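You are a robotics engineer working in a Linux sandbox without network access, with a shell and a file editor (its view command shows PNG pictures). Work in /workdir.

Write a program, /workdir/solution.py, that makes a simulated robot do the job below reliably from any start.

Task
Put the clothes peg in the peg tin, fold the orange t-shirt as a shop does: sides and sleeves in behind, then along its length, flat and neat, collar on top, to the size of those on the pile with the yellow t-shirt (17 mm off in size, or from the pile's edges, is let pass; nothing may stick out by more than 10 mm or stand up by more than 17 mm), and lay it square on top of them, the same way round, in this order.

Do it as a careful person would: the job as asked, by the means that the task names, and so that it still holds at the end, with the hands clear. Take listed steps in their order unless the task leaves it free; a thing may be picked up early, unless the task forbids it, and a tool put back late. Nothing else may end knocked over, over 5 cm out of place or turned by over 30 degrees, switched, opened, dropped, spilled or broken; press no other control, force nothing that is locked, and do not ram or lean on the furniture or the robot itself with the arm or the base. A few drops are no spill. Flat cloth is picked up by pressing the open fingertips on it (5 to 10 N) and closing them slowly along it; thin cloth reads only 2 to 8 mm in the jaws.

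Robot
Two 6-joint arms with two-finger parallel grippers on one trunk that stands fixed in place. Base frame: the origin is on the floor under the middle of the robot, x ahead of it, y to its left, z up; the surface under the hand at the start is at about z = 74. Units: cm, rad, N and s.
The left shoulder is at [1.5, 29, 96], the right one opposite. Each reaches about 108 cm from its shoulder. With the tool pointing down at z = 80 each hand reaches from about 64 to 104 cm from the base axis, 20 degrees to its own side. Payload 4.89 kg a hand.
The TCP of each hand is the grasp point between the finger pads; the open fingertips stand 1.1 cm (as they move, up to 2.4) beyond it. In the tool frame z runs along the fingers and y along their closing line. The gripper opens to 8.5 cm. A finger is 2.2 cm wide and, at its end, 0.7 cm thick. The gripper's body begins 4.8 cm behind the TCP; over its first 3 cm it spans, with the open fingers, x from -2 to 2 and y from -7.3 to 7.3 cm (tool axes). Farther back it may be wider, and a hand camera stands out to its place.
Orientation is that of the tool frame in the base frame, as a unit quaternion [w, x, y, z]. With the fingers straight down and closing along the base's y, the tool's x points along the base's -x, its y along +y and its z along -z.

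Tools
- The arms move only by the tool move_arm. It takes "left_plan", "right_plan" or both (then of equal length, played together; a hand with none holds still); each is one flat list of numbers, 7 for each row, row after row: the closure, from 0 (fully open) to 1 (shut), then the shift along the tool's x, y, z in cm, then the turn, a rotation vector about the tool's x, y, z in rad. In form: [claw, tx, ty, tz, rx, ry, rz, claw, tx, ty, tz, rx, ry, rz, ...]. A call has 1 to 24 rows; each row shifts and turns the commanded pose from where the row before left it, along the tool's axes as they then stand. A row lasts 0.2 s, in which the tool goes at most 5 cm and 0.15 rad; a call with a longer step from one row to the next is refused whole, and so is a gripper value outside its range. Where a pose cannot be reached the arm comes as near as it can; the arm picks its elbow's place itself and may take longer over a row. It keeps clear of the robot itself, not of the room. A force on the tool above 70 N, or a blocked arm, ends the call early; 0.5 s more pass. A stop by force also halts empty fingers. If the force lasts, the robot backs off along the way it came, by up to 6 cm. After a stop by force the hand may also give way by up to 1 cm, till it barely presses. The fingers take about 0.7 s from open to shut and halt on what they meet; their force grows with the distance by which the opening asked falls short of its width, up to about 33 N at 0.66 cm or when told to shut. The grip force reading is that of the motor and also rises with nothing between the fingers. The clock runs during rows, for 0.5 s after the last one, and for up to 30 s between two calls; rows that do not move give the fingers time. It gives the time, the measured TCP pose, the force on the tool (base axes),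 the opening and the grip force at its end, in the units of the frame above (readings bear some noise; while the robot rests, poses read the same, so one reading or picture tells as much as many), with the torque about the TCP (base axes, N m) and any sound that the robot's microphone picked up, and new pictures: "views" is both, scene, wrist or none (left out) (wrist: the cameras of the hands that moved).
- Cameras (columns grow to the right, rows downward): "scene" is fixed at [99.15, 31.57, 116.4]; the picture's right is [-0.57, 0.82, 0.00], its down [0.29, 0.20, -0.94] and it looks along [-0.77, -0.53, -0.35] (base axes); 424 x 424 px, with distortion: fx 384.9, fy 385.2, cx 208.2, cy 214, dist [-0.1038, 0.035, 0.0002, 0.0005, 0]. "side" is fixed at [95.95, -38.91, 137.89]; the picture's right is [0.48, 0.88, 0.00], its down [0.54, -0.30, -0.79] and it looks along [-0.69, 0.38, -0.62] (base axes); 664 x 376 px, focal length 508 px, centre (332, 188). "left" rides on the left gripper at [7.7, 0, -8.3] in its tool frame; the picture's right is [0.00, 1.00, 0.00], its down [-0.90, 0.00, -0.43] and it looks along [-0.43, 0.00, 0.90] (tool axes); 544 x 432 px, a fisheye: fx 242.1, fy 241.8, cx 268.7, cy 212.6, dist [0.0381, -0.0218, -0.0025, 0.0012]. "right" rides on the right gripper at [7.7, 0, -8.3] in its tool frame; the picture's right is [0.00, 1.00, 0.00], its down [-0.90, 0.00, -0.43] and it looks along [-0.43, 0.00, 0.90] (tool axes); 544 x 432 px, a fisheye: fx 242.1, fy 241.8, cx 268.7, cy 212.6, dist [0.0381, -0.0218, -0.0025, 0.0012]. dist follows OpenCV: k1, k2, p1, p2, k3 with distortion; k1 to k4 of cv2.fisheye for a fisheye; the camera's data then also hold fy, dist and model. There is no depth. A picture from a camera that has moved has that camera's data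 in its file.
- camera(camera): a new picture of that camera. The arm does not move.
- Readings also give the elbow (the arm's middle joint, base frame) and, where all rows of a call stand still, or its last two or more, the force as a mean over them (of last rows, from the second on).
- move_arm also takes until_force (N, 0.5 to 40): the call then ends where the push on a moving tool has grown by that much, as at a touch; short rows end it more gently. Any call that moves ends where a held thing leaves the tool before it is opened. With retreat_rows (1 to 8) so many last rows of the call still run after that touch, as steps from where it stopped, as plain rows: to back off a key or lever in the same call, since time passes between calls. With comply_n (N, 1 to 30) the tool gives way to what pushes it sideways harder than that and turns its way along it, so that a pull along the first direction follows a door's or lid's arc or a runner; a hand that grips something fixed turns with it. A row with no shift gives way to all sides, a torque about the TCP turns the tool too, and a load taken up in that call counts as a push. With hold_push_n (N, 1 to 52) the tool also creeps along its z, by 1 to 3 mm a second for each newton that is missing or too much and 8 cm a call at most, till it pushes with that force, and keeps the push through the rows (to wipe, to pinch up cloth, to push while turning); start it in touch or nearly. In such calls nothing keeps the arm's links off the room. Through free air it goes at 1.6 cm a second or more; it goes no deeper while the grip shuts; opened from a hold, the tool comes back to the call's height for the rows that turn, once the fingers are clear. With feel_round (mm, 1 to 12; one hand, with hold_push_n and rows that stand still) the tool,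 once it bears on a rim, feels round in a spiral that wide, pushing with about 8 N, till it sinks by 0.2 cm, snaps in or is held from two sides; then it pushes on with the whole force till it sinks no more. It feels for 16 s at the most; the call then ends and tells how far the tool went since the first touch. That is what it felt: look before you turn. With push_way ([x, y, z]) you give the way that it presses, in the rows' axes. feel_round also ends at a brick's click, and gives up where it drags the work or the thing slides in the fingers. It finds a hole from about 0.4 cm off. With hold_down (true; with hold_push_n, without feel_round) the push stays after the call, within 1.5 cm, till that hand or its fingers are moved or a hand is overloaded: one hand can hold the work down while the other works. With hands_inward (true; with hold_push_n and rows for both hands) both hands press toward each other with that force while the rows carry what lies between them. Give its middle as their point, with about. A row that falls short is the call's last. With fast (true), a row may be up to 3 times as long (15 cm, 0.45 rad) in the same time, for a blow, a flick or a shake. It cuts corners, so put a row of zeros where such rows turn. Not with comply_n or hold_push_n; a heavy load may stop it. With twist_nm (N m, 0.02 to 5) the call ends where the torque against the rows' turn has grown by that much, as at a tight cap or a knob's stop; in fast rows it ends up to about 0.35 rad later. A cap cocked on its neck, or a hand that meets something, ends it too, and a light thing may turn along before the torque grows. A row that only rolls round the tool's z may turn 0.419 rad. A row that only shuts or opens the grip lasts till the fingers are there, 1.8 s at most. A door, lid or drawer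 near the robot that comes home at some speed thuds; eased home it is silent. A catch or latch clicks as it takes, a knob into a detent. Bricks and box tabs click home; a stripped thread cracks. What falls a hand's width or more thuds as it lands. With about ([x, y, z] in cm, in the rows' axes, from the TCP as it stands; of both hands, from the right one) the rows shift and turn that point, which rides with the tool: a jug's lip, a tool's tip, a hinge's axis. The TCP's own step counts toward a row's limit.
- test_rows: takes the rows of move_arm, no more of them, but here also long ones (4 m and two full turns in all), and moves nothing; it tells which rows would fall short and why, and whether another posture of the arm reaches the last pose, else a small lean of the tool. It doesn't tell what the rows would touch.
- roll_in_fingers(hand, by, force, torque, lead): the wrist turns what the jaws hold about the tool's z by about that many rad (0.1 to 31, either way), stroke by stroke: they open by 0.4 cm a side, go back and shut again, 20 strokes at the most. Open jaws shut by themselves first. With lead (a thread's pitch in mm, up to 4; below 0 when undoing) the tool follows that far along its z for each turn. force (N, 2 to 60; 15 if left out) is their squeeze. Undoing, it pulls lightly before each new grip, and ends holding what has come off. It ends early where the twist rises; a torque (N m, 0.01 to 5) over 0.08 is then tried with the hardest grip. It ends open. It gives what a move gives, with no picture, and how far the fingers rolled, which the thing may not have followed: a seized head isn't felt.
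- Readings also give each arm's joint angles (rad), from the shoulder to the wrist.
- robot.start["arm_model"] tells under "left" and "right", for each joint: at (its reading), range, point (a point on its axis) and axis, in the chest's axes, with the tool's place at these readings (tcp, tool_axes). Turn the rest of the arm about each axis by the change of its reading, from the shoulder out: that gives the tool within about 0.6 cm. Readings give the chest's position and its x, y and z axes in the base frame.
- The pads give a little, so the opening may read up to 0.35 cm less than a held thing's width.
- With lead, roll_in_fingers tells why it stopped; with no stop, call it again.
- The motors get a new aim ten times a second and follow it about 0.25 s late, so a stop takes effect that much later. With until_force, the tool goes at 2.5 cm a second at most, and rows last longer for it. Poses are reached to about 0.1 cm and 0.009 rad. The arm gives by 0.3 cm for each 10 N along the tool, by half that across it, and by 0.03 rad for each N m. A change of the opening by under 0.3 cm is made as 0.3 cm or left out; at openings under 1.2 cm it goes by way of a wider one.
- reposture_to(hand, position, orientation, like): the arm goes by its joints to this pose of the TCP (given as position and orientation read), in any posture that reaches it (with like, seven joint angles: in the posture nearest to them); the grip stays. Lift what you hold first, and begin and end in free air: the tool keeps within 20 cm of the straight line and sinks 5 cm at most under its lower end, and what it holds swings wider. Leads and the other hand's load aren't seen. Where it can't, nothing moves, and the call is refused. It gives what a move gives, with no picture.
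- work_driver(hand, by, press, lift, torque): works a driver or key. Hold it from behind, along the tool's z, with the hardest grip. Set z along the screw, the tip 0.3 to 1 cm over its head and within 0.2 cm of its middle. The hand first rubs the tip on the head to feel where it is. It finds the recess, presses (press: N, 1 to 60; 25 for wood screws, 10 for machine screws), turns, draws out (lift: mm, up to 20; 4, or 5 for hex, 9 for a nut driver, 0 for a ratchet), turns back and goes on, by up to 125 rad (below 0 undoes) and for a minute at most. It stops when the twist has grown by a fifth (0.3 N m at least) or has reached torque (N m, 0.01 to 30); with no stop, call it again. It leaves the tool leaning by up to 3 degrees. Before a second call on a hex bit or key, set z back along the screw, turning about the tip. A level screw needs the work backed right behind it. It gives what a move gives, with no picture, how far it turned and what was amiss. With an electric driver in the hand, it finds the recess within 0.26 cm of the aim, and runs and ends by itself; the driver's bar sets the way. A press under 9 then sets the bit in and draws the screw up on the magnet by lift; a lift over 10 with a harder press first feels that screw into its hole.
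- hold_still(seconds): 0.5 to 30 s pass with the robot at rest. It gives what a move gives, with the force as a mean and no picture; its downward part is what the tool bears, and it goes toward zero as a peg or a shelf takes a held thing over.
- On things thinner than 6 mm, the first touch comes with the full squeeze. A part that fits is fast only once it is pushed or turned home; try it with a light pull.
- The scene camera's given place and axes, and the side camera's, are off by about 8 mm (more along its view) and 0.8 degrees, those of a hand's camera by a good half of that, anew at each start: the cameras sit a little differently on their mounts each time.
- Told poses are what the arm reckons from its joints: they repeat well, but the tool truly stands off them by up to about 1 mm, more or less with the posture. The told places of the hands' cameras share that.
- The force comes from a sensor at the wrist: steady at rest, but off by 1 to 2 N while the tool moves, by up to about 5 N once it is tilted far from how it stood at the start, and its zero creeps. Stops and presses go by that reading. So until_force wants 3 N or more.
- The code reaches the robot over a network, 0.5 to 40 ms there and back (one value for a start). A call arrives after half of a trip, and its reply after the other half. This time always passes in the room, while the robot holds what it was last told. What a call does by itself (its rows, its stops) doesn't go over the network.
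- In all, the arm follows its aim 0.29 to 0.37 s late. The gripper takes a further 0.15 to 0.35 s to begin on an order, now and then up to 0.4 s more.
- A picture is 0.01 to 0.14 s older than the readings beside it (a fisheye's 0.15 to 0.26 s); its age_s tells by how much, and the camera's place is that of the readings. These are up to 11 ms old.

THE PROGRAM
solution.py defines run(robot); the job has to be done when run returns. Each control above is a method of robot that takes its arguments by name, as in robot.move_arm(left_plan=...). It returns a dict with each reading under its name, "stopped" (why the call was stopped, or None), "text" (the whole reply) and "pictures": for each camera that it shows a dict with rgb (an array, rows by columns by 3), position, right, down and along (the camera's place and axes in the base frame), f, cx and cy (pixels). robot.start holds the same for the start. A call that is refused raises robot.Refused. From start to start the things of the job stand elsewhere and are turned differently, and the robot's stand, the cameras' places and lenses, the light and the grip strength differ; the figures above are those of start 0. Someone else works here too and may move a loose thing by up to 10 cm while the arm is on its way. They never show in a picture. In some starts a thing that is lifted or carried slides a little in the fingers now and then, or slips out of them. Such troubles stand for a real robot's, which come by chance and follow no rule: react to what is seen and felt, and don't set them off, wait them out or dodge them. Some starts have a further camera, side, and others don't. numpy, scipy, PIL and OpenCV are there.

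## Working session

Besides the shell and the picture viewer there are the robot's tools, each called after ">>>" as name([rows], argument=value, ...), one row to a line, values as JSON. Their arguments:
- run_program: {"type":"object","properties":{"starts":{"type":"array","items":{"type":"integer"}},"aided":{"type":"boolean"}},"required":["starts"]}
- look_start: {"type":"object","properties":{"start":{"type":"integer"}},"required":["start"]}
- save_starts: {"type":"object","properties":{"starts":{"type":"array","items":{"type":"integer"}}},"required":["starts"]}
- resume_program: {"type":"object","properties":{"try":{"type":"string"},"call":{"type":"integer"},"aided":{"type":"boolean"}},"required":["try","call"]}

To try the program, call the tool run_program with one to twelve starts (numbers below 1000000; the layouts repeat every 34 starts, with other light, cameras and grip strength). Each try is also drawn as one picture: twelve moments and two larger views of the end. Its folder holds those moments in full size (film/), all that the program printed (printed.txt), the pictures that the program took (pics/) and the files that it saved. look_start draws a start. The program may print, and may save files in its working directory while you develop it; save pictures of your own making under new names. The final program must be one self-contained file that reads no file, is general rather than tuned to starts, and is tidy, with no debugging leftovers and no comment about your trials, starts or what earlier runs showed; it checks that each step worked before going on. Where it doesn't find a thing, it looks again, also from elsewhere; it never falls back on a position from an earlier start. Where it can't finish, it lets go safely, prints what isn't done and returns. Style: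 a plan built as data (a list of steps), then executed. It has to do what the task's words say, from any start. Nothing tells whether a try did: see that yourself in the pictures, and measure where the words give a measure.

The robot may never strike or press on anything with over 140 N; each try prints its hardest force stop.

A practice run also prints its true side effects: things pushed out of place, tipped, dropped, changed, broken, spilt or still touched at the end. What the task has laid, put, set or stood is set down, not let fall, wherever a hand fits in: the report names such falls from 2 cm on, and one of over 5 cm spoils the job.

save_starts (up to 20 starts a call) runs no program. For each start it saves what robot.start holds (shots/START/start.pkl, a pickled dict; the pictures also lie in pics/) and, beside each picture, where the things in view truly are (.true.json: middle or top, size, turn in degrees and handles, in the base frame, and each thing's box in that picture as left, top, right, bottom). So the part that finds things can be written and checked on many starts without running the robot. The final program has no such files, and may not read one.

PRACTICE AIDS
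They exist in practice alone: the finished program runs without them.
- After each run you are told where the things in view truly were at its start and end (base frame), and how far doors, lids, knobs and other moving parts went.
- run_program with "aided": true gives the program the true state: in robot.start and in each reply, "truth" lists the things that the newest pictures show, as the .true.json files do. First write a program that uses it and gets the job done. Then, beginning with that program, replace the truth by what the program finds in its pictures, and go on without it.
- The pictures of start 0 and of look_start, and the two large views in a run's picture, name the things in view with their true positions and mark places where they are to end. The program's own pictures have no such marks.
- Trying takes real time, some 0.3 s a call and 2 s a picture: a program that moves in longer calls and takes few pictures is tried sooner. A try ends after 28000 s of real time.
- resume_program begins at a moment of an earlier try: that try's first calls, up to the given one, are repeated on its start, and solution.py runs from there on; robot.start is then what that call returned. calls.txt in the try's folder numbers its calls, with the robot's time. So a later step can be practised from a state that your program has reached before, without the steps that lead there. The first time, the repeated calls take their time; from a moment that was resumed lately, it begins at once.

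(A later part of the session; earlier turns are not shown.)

```bash
cd /workdir; cat src/d_handling.py src/e_table.py
```

```text
# ---------------------------------------------------------------- handling cloth

HELD = 0.1   # the least opening that tells of cloth in the jaws

# One fingertip stands on the cloth at the anchor; the other comes from outward of it and sweeps the cloth's end up to it.
Bite = namedtuple("Bite", "anchor outward axes")


def bite(hand, anchor, outward, yaw=None, inward=(0.0, 0.0)):
    """The easiest way to pinch with level fingertips that close as nearly along outward as the arm's reach lets them.

    It prefers the given yaw, and the fingers point toward inward by at least that slant, to leave room for the other hand."""
    options = []
    for swerve, flip, lean in itertools.product(range(-48, 49, 8), (90, -90), range(-32, 61, 4)):
        turn = bearing(outward) + flip + swerve
        axes = leaned(pointing_down(turn), lean, heading(turn))
        if axes[:2, 2] @ unit(inward) < norm(inward):
            continue
        spare, roll, radius = posture(hand, at(anchor + outward, TABLE + 3.5), axes)
        if spare >= 1.8 and abs(roll) < 155 and radius > 30:
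            away = 0 if yaw is None else abs(wrap(turn - yaw))
            options.append((abs(lean) + 1.5 * abs(swerve) + 0.1 * abs(roll) + 0.3 * away, axes))
    if not options:
        raise Trouble(f"the {hand} hand cannot pinch at {np.round(anchor)}")
    return Bite(anchor, outward, min(options, key=lambda option: option[0])[1])


def pinch(arms, bites, opening, thickness=0.2, push=4.5):
    """Presses the open fingertips on the cloth, closes them along it and checks that they hold it."""
    spots, sweeps = {}, {}
    for hand, (anchor, outward, axes) in bites.items():
        sweeps[hand] = axes[:2, 1] * np.sign(axes[:2, 1] @ outward)
        slant = norm(axes[:2, 2])
        spots[hand] = at(anchor + sweeps[hand] * opening / 2 + unit(axes[:2, 2]) * min(0.8, 3 * slant),
                         TABLE + thickness + 1.1 * slant)
    arms.travel({hand: (*reachable(hand, spots[hand] + 8 * UP, bites[hand].axes), opening) for hand in bites})
    arms.move({hand: [(spots[hand] + 3.5 * UP, bites[hand].axes)] for hand in bites}, rest=1)
    unloaded = {hand: arms.force(hand)[2] for hand in bites}
    arms.move({hand: [(spots[hand] - 0.1 * UP,)] for hand in bites}, step=0.5, until_force=6)
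    for _ in range(16):
        felt = {hand: arms.force(hand)[2] - unloaded[hand] for hand in bites}
        if all(abs(force - push) < 1.8 for force in felt.values()):
            break
        arms.move({hand: [(arms.tip(hand) + UP * (-0.25 if force < 1 else min((force - push) / 28, 0.5)),)]
                   for hand, force in felt.items()}, rest=1)
    rise = 0.02 * opening + 0.006 * opening ** 2   # the fingertips reach farther as they close
    widths = [*np.linspace(opening, 1.3, max(2, round(opening / 0.8)))[1:], 0.0]
    arms.move({hand: [(arms.tip(hand) + (1 - width / opening) * at(-sweeps[hand] * (opening - 0.3) / 2, rise), None, width)
                      for width in widths] for hand in bites}, rest=3)
    check_held(arms, bites)


def check_held(arms, hands):
    for hand in hands:
        if arms.width(hand) < HELD:
            raise Trouble(f"the {hand} hand does not hold the cloth")


def let_go(arms, brushes, opening=2.6):
    """Opens the fingers and takes them away, first by a brush that lays the pinched end of the cloth down."""
    starts = {hand: arms.tip(hand) + UP * abs(arms.axes(hand)[2, 1]) * opening / 2 for hand in brushes}
    arms.move({hand: [(starts[hand], None, opening)] for hand in brushes})
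    arms.move({hand: [reachable(hand, starts[hand] + brush + rise * UP, arms.axes(hand)) for rise in (0, 7)]
               for hand, brush in brushes.items()}, step=3)


class Span:
    """Both hands as they hold the cloth: the two ends of a level bar, which is moved by a frame on its middle."""

    def __init__(self, arms, inward=0):
        left, right = (arms.tip(hand)[:2] for hand in HANDS)
        self.arms, self.inward = arms, inward
        self.frame = Frame((left + right) / 2, bearing(left - right) - 90)
        self.half = norm(left - right) / 2
        self.yaws = {hand: yaw_of(arms.axes(hand)) - self.frame.angle for hand in HANDS}

    def pose(self, hand, frame, z):
        axes = leaned(pointing_down(self.yaws[hand] + frame.angle), self.inward, -SIDE[hand] * frame.left)
        return reachable(hand, at(frame.world((0, SIDE[hand] * self.half)), z), axes)

    def move(self, stations, **options):
        """Goes through a list of (frame, height)."""
        self.arms.move({hand: [self.pose(hand, *station) for station in stations] for hand in HANDS}, **options)
        self.frame, self.z = stations[-1]
        check_held(self.arms, HANDS)

    def tauten(self, most, pull=1.2):
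        """Takes the hands apart till the cloth between them pulls, or to a half spacing of most."""
        def tension():
            self.move([(self.frame, self.z)], rest=2)
            return (self.arms.force("right") - self.arms.force("left"))[:2] @ self.frame.left / 2

        slack = tension()
        while self.half < most:
            self.half += 0.3
            if tension() - slack > pull:
                break


# ---------------------------------------------------------------- the work table

class Bench:
    """The arms with their cameras, and what they have found out about the table."""

    def __init__(self, robot):
        self.arms = Arms(robot)
        self.mounts = {hand: np.zeros(6) for hand in HANDS}
        self.shirt = np.mean([self.arms.tip(hand)[:2] for hand in HANDS], 0)   # where it was last seen or laid
        self.edge = Frame(self.shirt - (22, 0), 0)
        self.peg = self.tin = self.pile = None
        self.axis = None                                                       # the shirt's frame, once it lies flat
        self.area = self.free = None

    def view(self, hand):
        return View(self.arms.picture(hand), self.mounts[hand], self.arms.width(hand) > FULL_OPENING - 0.5)

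    def colours(self, view, grid, z):
        return Colours(view, self.edge, grid, z)

    def parked(self, hand, target):
        """A pose off to the hand's own side, out of the other's way and view."""
        y = SIDE[hand] * max(SIDE[hand] * target[1] + 42, 8)
        return reachable(hand, at((np.clip(target[0] - 10, 48, 62), y), TABLE + 30), pointing_down(-15 * SIDE[hand]))

    def look(self, hand, target, height=48, yaw=0, opening=FULL_OPENING, park=True):
        """A view from so high over the target, or from as near to that as the arm gets."""
        outward = outward_of(hand, target)
        for back in sorted(range(-30, 70, 3), key=abs):
            axes = leaned(pointing_down(yaw), np.degrees(np.arctan2(back, height)), outward)
            tip = at(target - back * outward - 0.15 * height * heading(yaw), TABLE + height) - axes @ CAMERA
            spare, roll, radius = posture(hand, tip, axes)
            if spare > 1.8 and radius > 33 and abs(roll) < 165:
                break
        else:
            raise Trouble(f"the {hand} camera does not get over {np.round(target)}")
        goals = {hand: (tip, axes, opening)}
        if park:
            goals[OTHER[hand]] = self.parked(OTHER[hand], target)
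        self.arms.travel(goals, rest=1)
        return self.view(hand)

    def nearer_hand(self, xy):
        return min(HANDS, key=lambda hand: norm(xy - SHOULDER[hand][:2]))

    def search(self, finder, near, what, height=48, hand=None):
        """What a finder makes of a view near a place; where it finds nothing, it gets views from elsewhere."""
        for offset, yaw in (((0, 0), 0), ((0, 0), 70), ((0, 16), 0), ((0, -16), 0), ((14, 0), 0), ((-10, 0), -70)):
            target = near + offset
            found = finder(self.look(hand or self.nearer_hand(target), target, height, yaw))
            if found is not None:
                return found
            height, hand = 48, None
        raise Trouble(f"the {what} is not to be seen")

    def see_shirt(self, z=TABLE + 0.4):
        """The whole of the shirt's silhouette."""
        def finder(view):
            colours = self.colours(view, Grid(self.shirt, 40, 5), z)
            shape = find_shirt(colours, self.shirt)
            if shape is not None:
                self.shirt = shape.centre
                self.note_free(view)
                if not (colours.grid.grown(shape.mask, 0.6) & ~colours.valid).any():
                    return shape
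            return None

        return self.search(finder, self.shirt, "orange shirt", 50, "right")

    def see_pile(self):
        def finder(view):
            return find_pile([self.colours(view, Grid(self.pile.frame.origin, 32, 6), self.pile.top - 0.8)], self.pile)

        self.pile = self.search(finder, self.pile.frame.origin, "pile", 42)

    def note_free(self, view):
        """Brings the map of the bare table top up to date where a view shows it."""
        colours = self.colours(view, self.area, TABLE)
        seen = colours.valid & colours.on_table & (norm(self.area.places - view.position[:2]) < 1.25 * (view.position[2] - TABLE))
        shirt = find_shirt(colours, self.shirt)
        taken = self.area.opened(~colours.bare(), 0.5)
        if shirt is not None:
            taken &= ~self.area.grown(shirt.mask, 2)
        self.free[seen] = ~taken[seen]

    def room_for(self, footprint, grips, angles, edge_gap, margin=3.0):
        """The frame in which a footprint, given by its left half, lies best on the bare table, with the (hand, point) grips in easy reach."""
        footprint = np.vstack([spaced(footprint, 4) * (1, share) for share in np.linspace(-1, 1, 6)])
        pile = (np.abs(self.pile.frame.local(self.area.places)) < (self.pile.length / 2, self.pile.width / 2)).all(-1)
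        clearance = self.area.depth(self.free & ~pile | (self.edge.local(self.area.places)[..., 0] < 1))
        origins = self.edge.world(np.reshape(np.stack(np.meshgrid(np.arange(-8, 30, 1.0), np.arange(-44, 30, 1.5)), -1), (-1, 2)))
        options = []
        for angle in angles:
            turn = Frame((0, 0), self.edge.angle + angle)
            points = origins[:, None] + turn.world(footprint)
            cost = 4 * np.maximum(0, margin - self.area.sample(clearance, points).min(1)) ** 2
            cost += 2 * (self.edge.local(points)[..., 0].min(1) - edge_gap) ** 2 + 0.004 * (angle - angles[0]) ** 2
            for hand, point in grips:
                distance = norm(origins + turn.world(point) - SHOULDER[hand][:2])
                cost += 0.002 * np.maximum(0, distance - 70) ** 2 + 0.15 * np.maximum(0, distance - 92) ** 2
            options.append((cost.min(), Frame(origins[cost.argmin()], turn.angle)))
        return min(options, key=lambda option: option[0])[1]
```

```bash
cd /workdir; cat src/f_steps.py; cat dev/tail.py dev/mk.sh dev/x6.py
```

```text
# ---------------------------------------------------------------- the steps

def survey(bench):
    """Looks the table over with both hand cameras, sets them right against each other and finds the things."""
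    def shirt_in(view):
        shape = find_shirt(bench.colours(view, Grid(bench.shirt, 60, 2), TABLE + 3), bench.shirt)
        return shape and shape.centre

    found = [centre for centre in (shirt_in(bench.view(hand)) for hand in HANDS) if centre is not None]
    bench.shirt = min(found, key=lambda centre: norm(centre - bench.shirt)) if found else bench.search(shirt_in, bench.shirt, "orange shirt")
    stations = [("left", (2, 26), 48, 0), ("left", (0, 8), 34, -100), ("left", (4, 6), 44, 60),
                ("right", (-2, 6), 46, 85), ("right", (12, -16), 48, 0), ("right", (0, -14), 32, -90)]
    pictures = [(hand, bench.look(hand, bench.shirt + offset, height, yaw).picture) for hand, offset, height, yaw in stations]
    bench.mounts = calibrated_mounts(pictures, bench.shirt)
    views = [View(picture, bench.mounts[hand]) for hand, picture in pictures]
    bench.shirt = next(centre for centre in (*map(shirt_in, views[3:]), bench.shirt) if centre is not None)
    bench.edge = find_edge(views, bench.shirt)
    bench.area = Grid(bench.edge.world((25, -5)), 70, 2)
    bench.free = np.zeros((bench.area.size,) * 2, bool)
    for view in views[:5]:
        bench.note_free(view)

    def sought(finder, z, what):
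        grid = Grid(bench.edge.world((25, 15)), 42, 4)
        found = finder([bench.colours(view, grid, z) for view in views[:4]])
        if found is None:
            found = bench.search(lambda view: finder([bench.colours(view, grid, z)]), bench.edge.world((20, 22)), what)
        return found

    bench.pile = sought(find_pile, TABLE + 3.4, "pile")
    bench.tin = sought(lambda plans: next((tin for tin in map(find_tin, plans) if tin is not None), None), TABLE + 3, "peg tin")
    bench.peg = sought(lambda plans: find_peg(plans, bench.shirt), TABLE + 1, "clothes peg")


def see_tin(bench, view):
    return find_tin(bench.colours(view, Grid(bench.tin, 24, 5), TABLE + 3.5))


def peg_is_in_tin(bench):
    def finder(view):
        tin = see_tin(bench, view)
        if tin is None:
            return None
        bench.tin = tin
        colours = bench.colours(view, Grid(tin, 6, 6), TABLE + 1.4)
        wood = (colours.red > -0.2) & (colours.yellow > -0.05) & (norm(colours.grid.places - tin) < 4.6)
        return colours.grid.area(colours.grid.opened(wood, 0.2)) > 3

    return bench.search(finder, bench.tin, "peg tin", 28)


def take_peg(bench):
    arms = bench.arms

    def finder(view):
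        return find_peg([bench.colours(view, Grid(bench.peg.origin, 20, 6), TABLE + 1)], bench.peg.origin)

    bench.peg = bench.search(finder, bench.peg.origin, "clothes peg", 32, "left")
    for _ in range(4):
        hand = "left" if norm(bench.peg.origin - SHOULDER["left"][:2]) < 88 else "right"
        yaw = (bench.peg.angle + 110) % 180 - 110
        arms.travel({hand: (*reachable(hand, at(bench.peg.origin, TABLE + 11), pointing_down(yaw)), 4.4),
                     OTHER[hand]: bench.parked(OTHER[hand], bench.peg.origin)}, rest=1)
        aimed, seen = bench.peg, finder(View(arms.picture(hand), bench.mounts[hand]))
        bench.peg = seen or bench.search(finder, aimed.origin, "clothes peg", 32)
        if seen and norm(seen.origin - aimed.origin) < 1.5:
            break
    axes = pointing_down(yaw + (bench.peg.angle - yaw + 90) % 180 - 90)
    arms.move({hand: [reachable(hand, at(bench.peg.origin, TABLE + 3), axes)]})
    arms.move({hand: [(at(bench.peg.origin, TABLE + 0.35),)]}, until_force=8)
    arms.move({hand: [(None, None, 0.0)]})
    arms.move({hand: [(arms.tip(hand) + 11 * UP,)]})
    if not 0.9 < arms.width(hand) < 2.4:
        raise Trouble("the peg is not in the jaws")
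    return hand


def put_peg_in_tin(bench):
    arms = bench.arms
    if peg_is_in_tin(bench):
        return
    hand = take_peg(bench)
    for _ in range(4):
        aimed = bench.tin
        view = bench.look(hand, aimed, 27, -15 * SIDE[hand], None, park=False)
        seen = see_tin(bench, view)
        if seen is None:
            seen = see_tin(bench, bench.look(hand, aimed, 45, 0, None, park=False))
        if seen is None:
            raise Trouble("the peg tin is not to be seen")
        bench.tin = seen
        if norm(seen - aimed) < 2.5:
            break
    arms.move({hand: [reachable(hand, at(bench.tin, z), arms.axes(hand)) for z in (TABLE + 8, TABLE + 4.5)]})
    arms.move({hand: [(at(bench.tin, TABLE + 0.85),)]}, until_force=5)
    arms.move({hand: [(None, None, 3.4)]})
    arms.move({hand: [(arms.tip(hand) + 10 * UP,)]})
    if not peg_is_in_tin(bench):
        raise Trouble("the peg does not lie in the tin")


def loose_end(shape):
    """A bite at the corner of the cloth that sticks out farthest, along its more open side."""
    rays = shape.outline - shape.centre
    corner = np.argmax(norm(rays) + 0.15 * rays @ heading(-60))
    tip = shape.outline[corner]
    sides = []
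    for way in (1, -1):
        run = np.roll(shape.outline, -corner, 0)[::way]
        near, far = (run[np.argmax(norm(run - tip) * (np.arange(len(run)) > 0) > cm)] for cm in (4, 6.5))
        along = unit(near - tip)
        sides.append((norm(far - shape.centre), tip + 4.0 * along + 1.9 * way * across(along), -along))
    return max(sides, key=lambda side: side[0])[1:]


def stretch_out(bench, shape):
    """Draws the shirt out by a loose end, takes the end that trails, and lays it down taut over the table's edge."""
    arms = bench.arms
    line = bench.room_for([(-4, 13), (10, 14), (25, 12), (45, 4)], [("left", (0, 7)), ("right", (43, 0))],
                          (-90, -80, -70), 2)
    anchor, outward = loose_end(shape)
    pinch(arms, {"right": bite("right", anchor, outward, -40)}, 4.2)
    axes = pointing_down(line.angle)
    arms.move({"right": [reachable("right", at(anchor, TABLE + 24), arms.axes("right")),
                         reachable("right", at(line.origin, TABLE + 50), axes)]}, rest=3)
    arms.move({"right": [reachable("right", at(line.world((ahead, 0)), TABLE + height), axes)
                         for ahead, height in ((0, 43), (21.5, 23), (43, 3.5))]})
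    check_held(arms, ["right"])
    view = bench.look("left", line.world((-3, 3)), 40, line.angle, park=False)
    trail = find_shirt(bench.colours(view, Grid(line.origin, 26, 6), TABLE + 0.8), line.world((8, 0)))
    if trail is None:
        raise Trouble("the trailing end of the shirt is not to be seen")
    local = line.local(trail.outline)
    end = trail.outline[np.argmin(local[:, 0] + np.maximum(0, 4 - local[:, 1]) * 2)]
    pinch(arms, {"left": bite("left", end + 2.0 * line.ahead - 2.1 * line.left, line.left, line.angle)}, 4.2)

    lay = bench.room_for([(0, 17), (16, 17), (22, 24), (28, 23), (39, 19)],
                         [(hand, (37, 15 * SIDE[hand])) for hand in HANDS], (0, 5, -5, 10), -4)
    span = Span(arms)
    span.half = min(span.half, 20.4)
    span.move([(span.frame, TABLE + 22), (lay.moved(8), TABLE + 38), (lay, TABLE + 38)])
    span.tauten(21.8)
    span.move([(lay, TABLE + 30), (lay.moved(13), TABLE + 26), (lay.moved(28), TABLE + 11.6)])
    span.half = 15
    span.move([(lay.moved(37), TABLE + 1.5)])
    let_go(arms, {hand: np.zeros(3) for hand in HANDS}, 4.2)
    bench.shirt = lay.world((24, 0))


HEM_EASE = 0.9
HEM_PATH = ((-3, 45.5), (-3, 39), (33, 6), (39.3, 0.7))


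def lay_by_hem(bench, shape, hem):
    """Lifts the shirt by both corners of its hem and lays it away from the robot."""
    arms = bench.arms
    bites = {}
    for way in (1, -1):
        side = hem.local(shape.edge(hem.world((-4, 0)), way * hem.left))[1] - way * 1.4
        anchor = shape.edge(hem.world((-8, side)), hem.ahead) - 2.2 * hem.ahead
        hand = "left" if way * hem.left[1] > 0 else "right"
        bites[hand] = bite(hand, anchor, hem.ahead, bearing(-way * hem.left))
    lay = bench.room_for(SHIRT_OUTLINE[1:7], [(hand, (ahead, SIDE[hand] * aside)) for hand in HANDS
                                                    for ahead, aside in ((43, 15), (42, 5.5), (2, 5.5))],
                         (0, 8, -8, 16, -16, 24, 32, 40), 2.5)
    pinch(arms, bites, 3.2)
    span = Span(arms)
    hang = lay.moved(HEM_PATH[0][0])
    span.move([(Frame(span.frame.origin - 4 * hem.ahead, span.frame.angle), TABLE + 8), (hang.moved(14), TABLE + 31),
               (hang.moved(4), TABLE + 45.5), (hang, TABLE + 45.5)])
    span.tauten(BODY_HALF + 1)
    span.half -= HEM_EASE
    span.move([(lay.moved(ahead), TABLE + height) for ahead, height in HEM_PATH], rest=1)
    let_go(arms, {hand: at(3 * lay.ahead, 0) for hand in HANDS})
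    bench.shirt = lay.world((21, 0))


def spread_shirt(bench):
    """Brings the shirt to lie flat and face down, with its hem away from the robot."""
    for _ in range(6):
        shape = bench.see_shirt()
        axis, hem = find_flat_shirt(shape), find_hem(shape)
        if axis is not None and abs(axis.angle) < 60 and not shape.face_up:
            bench.axis = axis
            return
        if hem is not None:
            lay_by_hem(bench, shape, hem)
        else:
            stretch_out(bench, shape)
    raise Trouble("the shirt does not lie flat")


def fold_over(bench, anchor, outward, crease, draw, height):
    """Pinches an edge and lays it over a crease so far beside the shirt's middle line, drawn toward the collar by so much."""
    arms, axis = bench.arms, bench.axis
    hand = bench.nearer_hand(anchor)
    grip = bite(hand, anchor, outward, axis.angle)
    arms.travel({OTHER[hand]: bench.parked(OTHER[hand], axis.world((20, 0)))})
    pinch(arms, {hand: grip}, 2.8)
    along, aside = axis.local(anchor)
    target = axis.world((along - draw, 2 * crease - aside))
    middle, spoke = (anchor + target) / 2, (anchor - target) / 2
    yaw = yaw_of(grip.axes)
    mirror = yaw + (2 * (axis.angle - yaw) + 90) % 180 - 90
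    arms.move({hand: [reachable(hand, at(middle + spoke * np.cos(angle), TABLE + np.interp(angle, (0, np.pi), (0.6, height))
                                         + ARC * norm(spoke) * np.sin(angle)), pointing_down(yaw if angle < 1.5 else mirror))
                      for angle in np.radians([30, 60, 90, 120, 150, 180])]}, step=3, rest=1)
    check_held(arms, [hand])
    let_go(arms, {hand: at(-1.5 * unit(spoke), 0.3)})


ARC, HEM_CREASE, SLEEVE_BITE, SLEEVE_DRAW, SLEEVE_CREASE = 0.9, 7.7, 2.8, 3.0, 7.3


def cuff_end(shape, axis, way):
    """A place to pinch a sleeve, near the armpit's end of its outer edge, and the direction out of the cloth there."""
    local = axis.local(shape.outline) * (1, way)
    local = local[local[:, 0] < 25]
    station = np.clip(local[local[:, 1] > local[:, 1].max() - 4.5, 0].max() - SLEEVE_BITE, 11, 16.5)
    ends = [shape.edge(axis.world((station + shift, 0)), way * axis.left) for shift in (-1.2, 0, 1.2)]
    outward = unit(way * axis.left + np.clip(way * (ends[0] - ends[2]) @ axis.left / 2.4, -0.2, 0.4) * axis.ahead)
    return ends[1] - 2.0 * outward, outward


def fold_sides(bench):
    """Folds the sides in by the hem's corners, then the sleeves by their cuffs."""
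    axis, shape = bench.axis, bench.see_shirt()
    for way in (1, -1):
        outward = way * axis.left
        anchor = shape.edge(axis.world((SHIRT_LENGTH - 3, 0)), outward) - 2.0 * outward
        anchor = shape.edge(anchor - 8 * axis.ahead, axis.ahead) - 2.4 * axis.ahead
        fold_over(bench, anchor, outward, way * HEM_CREASE, -0.3, 1.1)
    for way, height in ((1, 1.2), (-1, 1.9)):
        fold_over(bench, *cuff_end(bench.see_shirt(), axis, way), way * SLEEVE_CREASE, SLEEVE_DRAW, height)


HEM_BITE, HEM_SHORT, PACKET_BITE = 1.5, -1.6, 3.5


def fold_length(bench):
    """Takes the hem in both hands and lays it over to the collar."""
    arms = bench.arms
    shape = bench.see_shirt(TABLE + 0.9)
    axis = straightened(shape, bench.axis, (7, 10, 13, 16, 30, 34, 38))
    axis = axis.moved(axis.local(shape.outline)[:, 0].min() - NECK_POINT[0])
    aside = half_widths(shape, axis, [SHIRT_LENGTH - 2.5]).mean() - 2.4
    bites = {hand: bite(hand, shape.edge(axis.world((30, SIDE[hand] * aside)), axis.ahead) - HEM_BITE * axis.ahead, axis.ahead,
                        inward=-0.32 * SIDE[hand] * axis.left) for hand in HANDS}
    pinch(arms, bites, HEM_BITE + 1.2, 0.3)
    span = Span(arms, 20)
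    span.half = norm(bites["left"].anchor - bites["right"].anchor) / 2 + 0.2
    start, end = axis.local(span.frame.origin)[0], HEM_SHORT + HEM_BITE
    middle, radius = (start + end) / 2, (start - end) / 2
    span.move([(axis.moved(middle + radius * np.cos(angle)), TABLE + 1.5 + 0.6 * radius * np.sin(angle))
               for angle in np.radians([30, 60, 90, 120, 150])] + [(axis.moved(end), TABLE + 1.8)], step=3.5, rest=1)
    let_go(arms, {hand: at(-2.5 * axis.ahead, 0) for hand in HANDS})
    bench.axis, bench.shirt = axis, axis.world((10, 0))


def lay_on_pile(bench):
    """Lifts the packet by its fold and lays it on the pile toward the robot, which turns it face up."""
    arms = bench.arms
    bench.see_pile()
    shape = bench.see_shirt(TABLE + 1.1)
    axis = straightened(shape, bench.axis, (6, 9, 12, 15, 18))
    fold = np.mean([axis.local(shape.edge(axis.world((10, aside)), axis.ahead))[0] for aside in (-5, 0, 5)])
    length = fold - axis.local(shape.outline)[:, 0].min() + 1.3
    grip = axis.moved(fold - PACKET_BITE)
    pinch(arms, {hand: bite(hand, grip.world((0, 6.5 * SIDE[hand])), axis.ahead, inward=-0.17 * SIDE[hand] * axis.left)
                 for hand in HANDS}, PACKET_BITE + 1.5, 0.4)
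    span = Span(arms, 12)
    span.half = 6.65
    span.move([(grip.moved(-1.5), TABLE + 7), (grip.moved(-10.5), TABLE + 18), (grip.moved(-13.5), TABLE + 22),
               (grip.moved(-11.5), TABLE + 27)], step=3.5)
    pile, top = bench.pile.frame, bench.pile.top
    span.move([(pile.moved(length / 2), top + length - 1.5)], step=4)
    span.move([(pile.moved(length / 2 - 2.5), top + length - 6), (pile.moved(7.5 - length / 2), top + 3.8),
               (pile.moved(4.3 - length / 2), top + 1.1)], step=3, rest=1)
    let_go(arms, {hand: at(-3.5 * pile.ahead, 0.3) for hand in HANDS})
    bench.shirt = pile.origin


PLAN = [survey, put_peg_in_tin, spread_shirt, fold_sides, fold_length, lay_on_pile]


def run(robot):
    bench = Bench(robot)
    for step in PLAN:
        step(bench)

# ================= dev harness
import os, pickle, time, sys, traceback
LOG=open('log.txt','a',buffering=1)
def log(*a): print(*a,file=LOG)
def variant(tag):
    os.makedirs('/tmp/var',exist_ok=True)
    for i in range(99):
        try: os.mkdir(f'/tmp/var/{tag}{i}'); return i
        except FileExistsError: pass
def r1(x,n=1): return np.round(np.asarray(x,float),n).tolist()
def fmt(x):
    if isinstance(x,Frame): return f'F({r1(x.origin)},{x.angle:.1f})'
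    if isinstance(x,Pile): return f'P({fmt(x.frame)},{r1(x[1:])})'
    if isinstance(x,Shape): return f'S({r1(x.centre)},{x.area:.0f}{",UP" if x.face_up else ""})'
    if isinstance(x,Bite): return f'B({r1(x.anchor)},out{bearing(x.outward):.0f},yaw{yaw_of(x.axes):.0f},lean{np.degrees(np.arccos(-x.axes[2,2])):.0f})'
    if isinstance(x,np.ndarray): return str(r1(x,2)) if x.size<13 else ''
    if isinstance(x,dict): return '{'+' '.join(f'{k[0]}:{fmt(v)}' for k,v in x.items())+'}'
    if isinstance(x,(tuple,list)): return '('+' '.join(map(fmt,x))+')' if len(x)<5 else ''
    if isinstance(x,(float,np.floating)): return f'{x:.2f}'
    if isinstance(x,(str,int,bool,np.bool_,type(None))): return str(x)
    return ''
class Spy:
    def __init__(s,r): s.r=r; s.start=r.start; s.Refused=r.Refused; s.n=0; s.last=r.start; s.truth={}; s.note(r.start); s.k=0; s.stack=[]; s.bench=None
    def note(s,r):
        for t in r.get('truth') or []:
            if 'centre' in t: s.truth[t['name']]=t
        if 'left_position' in r: s.last=r
    def __getattr__(s,name):
        def f(**kw):
            r=getattr(s.r,name)(**kw); s.note(r)
            if name!='test_rows': s.n+=1
            for l in r['text'].split('\n'):
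                if l and not l.startswith(('clock','left_','right_','chest','left joints','right joints','pictures','stops so far')) and name!='camera': log('TXT',s.n,l[:200])
            if name=='camera':
                p=dict(r['pictures'][kw['camera']]); s.k+=1; tag='-'.join(x[:11] for x in s.stack[:2]); f=f"p{s.k:02d}_{tag}_{kw['camera'][0]}"
                p['truth']=dict(s.truth); p['reading']={k:v for k,v in s.last.items() if k not in('pictures','text','truth','arm_model')}
                b=s.bench;p['mount']=b.mounts.get(kw['camera']);p['edge']=(b.edge.origin,b.edge.angle);p['shirt']=b.shirt;p['axis']=b.axis and (b.axis.origin,b.axis.angle)
                p['rgb']=cv2.imencode('.png',p['rgb'])[1];pickle.dump(p,open(f+'.pkl','wb'));log('  '*len(s.stack),'pic',f)
            return r
        return f
    def show(s):
        r=s.last;t=s.truth.get('orange t-shirt')
        return ' '.join(f"{h[0]}:z{r[h+'_position'][2]-2.4:.1f} w{r[h+'_gripper_width']}" for h in HANDS)+(f" T{t['own_corners']} n{t['neck']} top{t['top_z']} o{t['lies_open']}".replace(', ',',') if t else '')
SPY=None
def traced(f,quiet=False):
    def g(*a,**k):
        if not quiet: log('  '*len(SPY.stack)+f'[{SPY.n}] {SPY.last["clock"]}s',f.__name__,*[x for x in map(fmt,a) if x]);SPY.stack.append(f.__name__)
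        try: r=f(*a,**k)
        except Trouble as e: log('  '*len(SPY.stack),'TROUBLE in',f.__name__,e);raise
        finally:
            if not quiet: SPY.stack.pop()
        if quiet: log('  '*len(SPY.stack),f.__name__,'->',fmt(r))
        elif f.__name__ in('pinch','let_go'): log('  '*len(SPY.stack),'   ',SPY.show())
        elif f.__name__=='tauten': log('  '*len(SPY.stack),'    half',round(a[0].half,2))
        return r
    g.__name__=f.__name__;g.__doc__=f.__doc__;return g
def trace(robot):
    global SPY
    SPY=Spy(robot);G=globals()
    if G.get('_traced'): return SPY
    G['_traced']=1
    for n in LOUD:
        if n in G: G[n]=traced(G[n])
    for n in QUIET:
        if n in G: G[n]=traced(G[n],True)
    Span.tauten=traced(Span.tauten);Bench.room_for=traced(Bench.room_for,True);Bench.see_shirt=traced(Bench.see_shirt,True)
    init=Bench.__init__
    def init2(s,r): init(s,r);SPY.bench=s
    Bench.__init__=init2
    return SPY
LOUD='survey put_peg_in_tin take_peg spread_shirt stretch_out lay_by_hem swap_hem smooth_sleeves fold_sides fold_over fold_length lay_on_pile pinch let_go recover inspect'.split()
QUIET='calibrated_mounts find_edge find_tin find_peg find_pile find_flat_shirt peg_is_in_tin loose_end straightened refitted sleeve_end'.split()
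def snapshot(b):
    pickle.dump({k:((v.origin,v.angle) if isinstance(v,Frame) else ((v.frame.origin,v.frame.angle),*v[1:]) if isinstance(v,Pile) else v) for k,v in vars(b).items() if k not in('arms','area')}|{'area':b.area and (b.area.origin+70)},open(f'state{SPY.n:03d}.st','wb'))
def restore(b,f):
    for k,v in pickle.load(open(f,'rb')).items():
        setattr(b,k,v if v is None else Frame(*v) if k in('edge','peg','axis') else Pile(Frame(*v[0]),*v[1:]) if k=='pile' else Grid(v,70,2) if k=='area' else v)
def measure(b,view):
    T=SPY.truth;t=T['folded yellow t-shirt'];F=Frame(t['centre'][:2],t['yaw']+90);s=find_shirt(b.colours(view,Grid(F.origin,22,8),79.2),F.origin);loc=F.local(s.outline)
    H=half_widths(s,F,[-8,-4,0,4,7]);back=[F.local(s.edge(F.world((0,a)),-F.ahead))[0] for a in(6,0,-6)];front=[loc[w*loc[:,1]>0,0].max() for w in(1,-1)]
    o=T['orange t-shirt'];m=f"x {loc[:,0].min():.1f}..{loc[:,0].max():.1f} y {loc[:,1].min():.1f}..{loc[:,1].max():.1f} size {np.ptp(loc[:,0]):.1f}x{np.ptp(loc[:,1]):.1f} top {o['top_z']} mean {o['centre'][2]}"
    print(m);log('MEASURE',m,'| L',r1(H[:,0]),'R',r1(H[:,1]),'back',r1(back),'front',r1(front),'corners',r1(F.local(np.array(o['corners'])[:,:2])),'own',r1(F.local(np.array(o['own_corners'])[:,:2])),'neck',r1(F.local(o['neck'][:2])))
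def sidelook(b,c,h,ang,d=26,z=81.5):
    ax=leaned(pointing_down(ang),45,heading(ang));tip=at(c-d*heading(ang),z)-ax@CAMERA
    b.arms.travel({h:(*(tip+12*UP,ax),8.5),OTHER[h]:b.parked(OTHER[h],c)});b.arms.move({h:[(tip,)]},rest=1);b.view(h);b.arms.move({h:[(tip+12*UP,)]})
def endlook(b,side=False):
    SPY.stack=['end'];c=b.pile.frame;h=b.nearer_hand(c.origin);measure(b,b.look(h,c.origin,40,0))
    if side: sidelook(b,c.origin,'right',90+c.angle)
def resumed(robot,run,state,shirt=None,axis=None):
    b=Bench(trace(robot));restore(b,f'/workdir/runs/{run}/state{state:03d}.st')
    if shirt is not None: b.shirt=np.array(shirt,float)
    if axis is not None: b.axis=Frame(*axis)
    log(time.time());return b
def guarded(f):
    def run(robot):
        try: f(robot)
        except Exception as e: log(traceback.format_exc());print('FAILED',repr(e))
        log(time.time())
    return run
def stereo(b,c):
    h=b.nearer_hand(c);SPY.stack=['stereo']
    for o in (-6,6): b.look(h,c+(0,o),27+4*(norm(c-b.pile.frame.origin)<5),0)
    SPY.stack=[]
def cam(b,names=('scene',)):
    for n in names:
        try: b.arms.robot.camera(camera=n)
        except b.arms.robot.Refused: pass
cd /workdir; cat src/*.py dev/tail.py "$@" > solution.py; python3 -m py_compile solution.py
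VAR=[dict(SLEEVE_BITE=a,SLEEVE_DRAW=b,SLEEVE_CREASE=c) for a,b,c in ((2.8,3,7.3),(3.8,2.5,7.3),(3.3,2,7.0))]
@guarded
def run(robot):
    k=variant('x6a_');V=VAR[k%len(VAR)];globals().update(V);log('variant',k,V,time.time());print('variant',k)
    b=Bench(trace(robot))
    for s in PLAN: globals()[s.__name__](b);snapshot(b)
    endlook(b)
```

```bash
cd /workdir; cat dev/lay.py dev/mounts.py dev/seq.py dev/st.py dev/geo.py; python3 dev/lay.py; ls runs | tail -50 | tr '\n' ' '; ls shots | wc -l; ls shots/0 shots/0/pics 2>/dev/null
```

```text
import sys;sys.path.insert(0,'/workdir/dev')
from geo import *
R=lambda v:[round(x) for x in v[:2]]
for s in range(34):
    T=truth(s);y=T.get('folded yellow t-shirt');t=T.get('peg tin');o=T['orange t-shirt'];p=T.get('clothes peg')
    print(s,'pile',y and (R(y['centre']),round(y['yaw']+90)),'tin',t and R(t['centre']),'peg',p and R(p['centre']),'heap',R(o['centre']),'cuff',R(o['own_corners'][2]))
import sys,time;sys.path.insert(0,'/workdir/dev')
from geo import *
for f in sorted(glob.glob('/workdir/src/*.py')): exec(compile(open(f).read(),f,'exec'))
np.set_printoptions(precision=2,suppress=True,linewidth=200)
def mont(out,c,f='/workdir/dev/m.jpg'):
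    out=list(out)
    while len(out)%c: out.append(out[0]*0)
    cv2.imwrite(f,np.vstack([np.hstack(out[i:i+c]) for i in range(0,len(out),c)]),[1,88])
def up(im): return np.ascontiguousarray(im[::-1,::-1,::-1])
def draw(im,G,pts,col=(0,0,255),closed=True):
    cv2.polylines(im,[np.int32((np.asarray(pts)-G.origin)*G.per_cm*8)[:,::-1].copy()],closed,col,1,cv2.LINE_AA,3)
def label(im,t):
    for i,l in enumerate(t.split('\n')):
        cv2.putText(im,l,(3,13+14*i),0,.42,(0,0,0),3);cv2.putText(im,l,(3,13+14*i),0,.42,(255,255,255),1)
    return im
def L(f): return pickle.load(open(f,'rb'))
def P(f):
    p=L(f);p['rgb']=cv2.imdecode(p['rgb'],-1);return p
def pics(run,pat='p*'): return sorted(glob.glob(f'/workdir/runs/{run}/{pat}.pkl'))
def raw(fs,c=3,k=.6): mont([label(cv2.resize(P(f)['rgb'][:,:,::-1],None,fx=k,fy=k,interpolation=cv2.INTER_AREA),f.split('/')[-2][-6:]+' '+f.split('/')[-1][:-4]) for f in fs],c)
def last_mounts(run):
    M={}
    for f in pics(run): M[f[-5]]=L(f)['mount']
    return M
# seq.py RUN... : one row per run of plan views from spread_shirt on
exec(open('/workdir/dev/mounts.py').read())
def plan(f,r=30,k=3.4,z=.6,c=None):
    p=P(f);v=View(p,p['mount']);e=Frame(*p['edge']);end='end' in f or 'inspect' in f
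    t=p['truth'].get('orange t-shirt');c=np.array(t['centre'][:2]) if t else p['shirt']
    if end: z=5;r2=17;g=Grid(c,r2,6)
    else: g=Grid(c,r,k)
    im=up(v.plan(g,TABLE+z)[0]);return label(cv2.resize(im,(205,205)),f.split('/')[-2].split('start')[1]+' '+f.split('/')[-1][1:-4].replace('spread_shir','').replace('fold_','')[:20])
if __name__=='__main__':
    out=[];n=int(sys.argv[1])
    for run in sys.argv[2:]:
        fs=[f for f in pics(run) if not any(w in f for w in('survey','peg','stretch'))]
        fs=[f for f in fs if not('lay_on' in f and f==[g for g in fs if 'lay_on' in g][0])][1:]
        row=[plan(f) for f in fs];row+=[np.zeros((205,205,3),np.uint8)]*(-len(row)%n);out+=row
    mont(out,n)
exec(open('/workdir/dev/mounts.py').read())
def heights(views,grid,levels,win=.9):
    scores=[]
    for z in levels:
        ds=[]
        for v in views:
            g=np.log(v.plan(grid,z)[0].astype(np.float32).mean(2)+8);d=cv2.GaussianBlur(g,(0,0),.08*grid.per_cm)-cv2.GaussianBlur(g,(0,0),.5*grid.per_cm)
            ds.append(d/np.sqrt(cv2.GaussianBlur(d*d,(0,0),.5*grid.per_cm)+1e-5))
        scores.append(cv2.GaussianBlur(np.mean([a*b for a,b in itertools.combinations(ds,2)],0),(0,0),win*grid.per_cm))
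    scores=np.array(scores);return levels[scores.argmax(0)],scores.max(0)
if __name__=='__main__':
    out=[]
    for run in sys.argv[1:]:
      fs=pics(run+'*','*stereo*')
      for a,b in zip(fs[::2],fs[1::2]):
        ps=[P(a),P(b)];vs=[View(p,p['mount']) for p in ps];T=ps[0]['truth']['orange t-shirt'];g=Grid(T['centre'],15,8);t=time.time()
        z0=77.5 if T['centre'][2]>78 else 73.5
        H,S=heights(vs,g,np.arange(z0,z0+6,.1));m=g.depth(find_shirt(Colours(vs[0],Frame(*ps[0]['edge']),g,z0+1.8),g.origin+15).mask)>1.0
        print(a[-20:],'true',T['top_z'],'pct',np.percentile(H[m],[5,25,50,75,95,99,100]),'score',np.percentile(S[m],[5,50]),time.time()-t)
        out+=[up(vs[0].plan(g,z0+2.5)[0]),cv2.applyColorMap(np.uint8(np.clip((H-z0-.7)/4,0,1)*255*m),cv2.COLORMAP_TURBO)[::-1,::-1]]
    mont(out,min(len(out),6))
import numpy as np, cv2, json, glob, pickle
def project(cam,P):
    P=np.asarray(P,float)-np.asarray(cam['position'])
    x=P@np.asarray(cam['right']);y=P@np.asarray(cam['down']);z=P@np.asarray(cam['along'])
    fx=cam['f'];fy=cam.get('fy',fx)
    if cam.get('model')=='fisheye':
        r=np.hypot(x,y)+1e-9;t=np.arctan2(r,z);k=cam['dist'];t2=t*t
        d=t*(1+t2*(k[0]+t2*(k[1]+t2*(k[2]+t2*k[3]))))
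        u,v=x/r*d,y/r*d
    else:
        u,v=x/z,y/z
        if 'dist' in cam:
            k1,k2,p1,p2,k3=cam['dist'];r2=u*u+v*v;g=1+r2*(k1+r2*(k2+r2*k3))
            u,v=u*g+2*p1*u*v+p2*(r2+2*u*u),v*g+p1*(r2+2*v*v)+2*p2*u*v
    return np.stack([cam['cx']+fx*u,cam['cy']+fy*v],-1)
def ortho(cam,x0,x1,y0,y1,z,s=10):
    # top view: up = +x, left = +y
    xs=x1-(np.arange(round((x1-x0)*s))+.5)/s; ys=y1-(np.arange(round((y1-y0)*s))+.5)/s
    X,Y=np.meshgrid(xs,ys,indexing='ij')
    uv=project(cam,np.stack([X,Y,X*0+z],-1)).astype(np.float32)
    return cv2.remap(cam['rgb'],uv[...,0],uv[...,1],cv2.INTER_CUBIC)
def truth(s):
    T={}
    for f in glob.glob(f'/workdir/shots/{s}/pics/*.true.json'):
        for t in json.load(open(f))['things']:
            if 'centre' in t: T[t['name']]=t
    return T
def start(s): return pickle.load(open(f'/workdir/shots/{s}/start.pkl','rb'))
def load(f):
    c=json.load(open(f.replace('.png','.json')));c['rgb']=cv2.imread(f)[:,:,::-1].copy();return c
def grid(im,x0,x1,y0,y1,s,d=5):
    im=im[:,:,::-1].copy()
    for x in range(int(np.ceil(x0/d)*d),int(x1),d):
        r=int((x1-x)*s);cv2.line(im,(0,r),(8,r),(255,0,0));cv2.putText(im,str(x),(10,r+4),0,.4,(255,0,0))
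        for y in range(int(np.ceil(y0/d)*d),int(y1),d): cv2.circle(im,(int((y1-y)*s),r),1,(255,0,0),-1)
    for y in range(int(np.ceil(y0/d)*d),int(y1),d):
        c=int((y1-y)*s);cv2.line(im,(c,0),(c,8),(255,0,0));cv2.putText(im,str(y),(c-10,20),0,.4,(255,0,0))
    return im
def og(cam,x0,x1,y0,y1,z,s): return grid(ortho(cam,x0,x1,y0,y1,z,s),x0,x1,y0,y1,s)
0 pile ([76, 4], 24) tin [46, 9] peg [48, -8] heap [54, -20] cuff [60, -29]
1 pile ([61, 13], 28) tin [38, 26] peg [36, 7] heap [52, -10] cuff [55, -21]
2 pile ([77, 0], -25) tin [46, 16] peg [48, -10] heap [60, -21] cuff [63, -31]
3 pile ([67, 0], 14) tin [38, 19] peg [37, -4] heap [53, -20] cuff [54, -31]
4 pile ([84, 7], -14) tin [61, 18] peg [60, -8] heap [76, -21] cuff [83, -29]
5 pile ([66, 8], -10) tin [43, 20] peg [41, 1] heap [59, -21] cuff [64, -31]
6 pile ([78, 10], -16) tin [48, 25] peg [50, 0] heap [61, -15] cuff [64, -25]
7 pile ([66, 1], -4) tin [41, 9] peg [47, -4] heap [50, -25] cuff [53, -36]
8 pile ([85, 18], 8) tin [62, 30] peg [60, 3] heap [80, -10] cuff [84, -20]
9 pile ([67, 0], -15) tin [44, 13] peg [47, -6] heap [46, -24] cuff [53, -32]
10 pile None tin [68, 14] peg [66, 1] heap [72, -23] cuff [74, -34]
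11 pile ([63, -3], 26) tin [40, 7] peg [41, -9] heap [54, -26] cuff [59, -35]
12 pile ([67, 11], 25) tin [38, 22] peg [45, 5] heap [51, -12] cuff [54, -22]
13 pile ([70, 9], 14) tin None peg [43, 3] heap [55, -11] cuff [60, -21]
14 pile ([78, 6], 11) tin [52, 19] peg [56, 8] heap [66, -25] cuff [67, -36]
15 pile ([90, 26], 10) tin [61, 39] peg [73, 31] heap [73, 6] cuff [77, -4]
16 pile None tin [56, 15] peg [61, -2] heap [70, -20] cuff [78, -28]
17 pile ([74, 2], 1) tin [49, 14] peg [47, -8] heap [51, -22] cuff [57, -31]
18 pile ([72, 9], 11) tin [44, 17] peg [48, 4] heap [52, -21] cuff [57, -31]
19 pile ([81, -3], -11) tin [54, 15] peg [51, -9] heap [71, -26] cuff [76, -36]
20 pile None tin [74, 8] peg [70, -10] heap [86, -30] cuff [92, -38]
21 pile ([68, -7], -8) tin [37, 9] peg [45, -7] heap [45, -35] cuff [54, -42]
22 pile ([65, 2], 23) tin [39, 15] peg [44, -4] heap [52, -23] cuff [61, -30]
23 pile ([59, 2], 11) tin [37, 18] peg [36, 7] heap [55, -22] cuff [60, -32]
24 pile ([65, 9], -11) tin [36, 20] peg [42, -2] heap [51, -19] cuff [55, -30]
25 pile None tin [64, 49] peg [68, 30] heap [70, 15] cuff [77, 6]
26 pile ([88, 16], -4) tin [56, 34] peg [69, 25] heap [70, 0] cuff [74, -10]
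27 pile ([63, 5], 8) tin [36, 12] peg [40, -7] heap [46, -30] cuff [49, -40]
28 pile ([82, 3], 19) tin [52, 12] peg [50, -6] heap [66, -19] cuff [71, -29]
29 pile ([82, -2], 29) tin [52, 8] peg [52, -3] heap [62, -32] cuff [65, -42]
30 pile ([62, 13], -4) tin None peg [35, 19] heap [45, -4] cuff [50, -13]
31 pile None tin [78, 26] peg [86, 9] heap [87, -19] cuff [92, -29]
32 pile ([88, 18], -8) tin [65, 25] peg [68, 13] heap [82, -13] cuff [85, -24]
33 pile ([58, 14], 0) tin [36, 21] peg [36, 1] heap [44, -13] cuff [52, -20]
016_start612 017_start35 017_start36 017_start37 017_start39 017_start40 017_start816 018_start69 018_start70 018_start71 018_start73 018_start74 018_start850 019_start73 020_start73 021_start73 022_start73 023_start73 024_start38 024_start42 024_start44 024_start49 024_start50 024_start54 024_start59 024_start60 024_start65 024_start66 025_start103 025_start104 025_start107 025_start109 025_start111 025_start113 026_start109 027_start109 028_start109 029_start109 030_start114 030_start115 030_start137 030_start142 030_start148 030_start149 030_start171 030_start176 031_start109 032_start109 033_start109 034_start109 34
shots/0:
pics
start.pkl

shots/0/pics:
000_left.json
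000_left.png
000_left.true.json
000_right.json
000_right.png
000_right.true.json
000_scene.json
000_scene.png
000_scene.true.json
000_side.json
000_side.png
000_side.true.json
```

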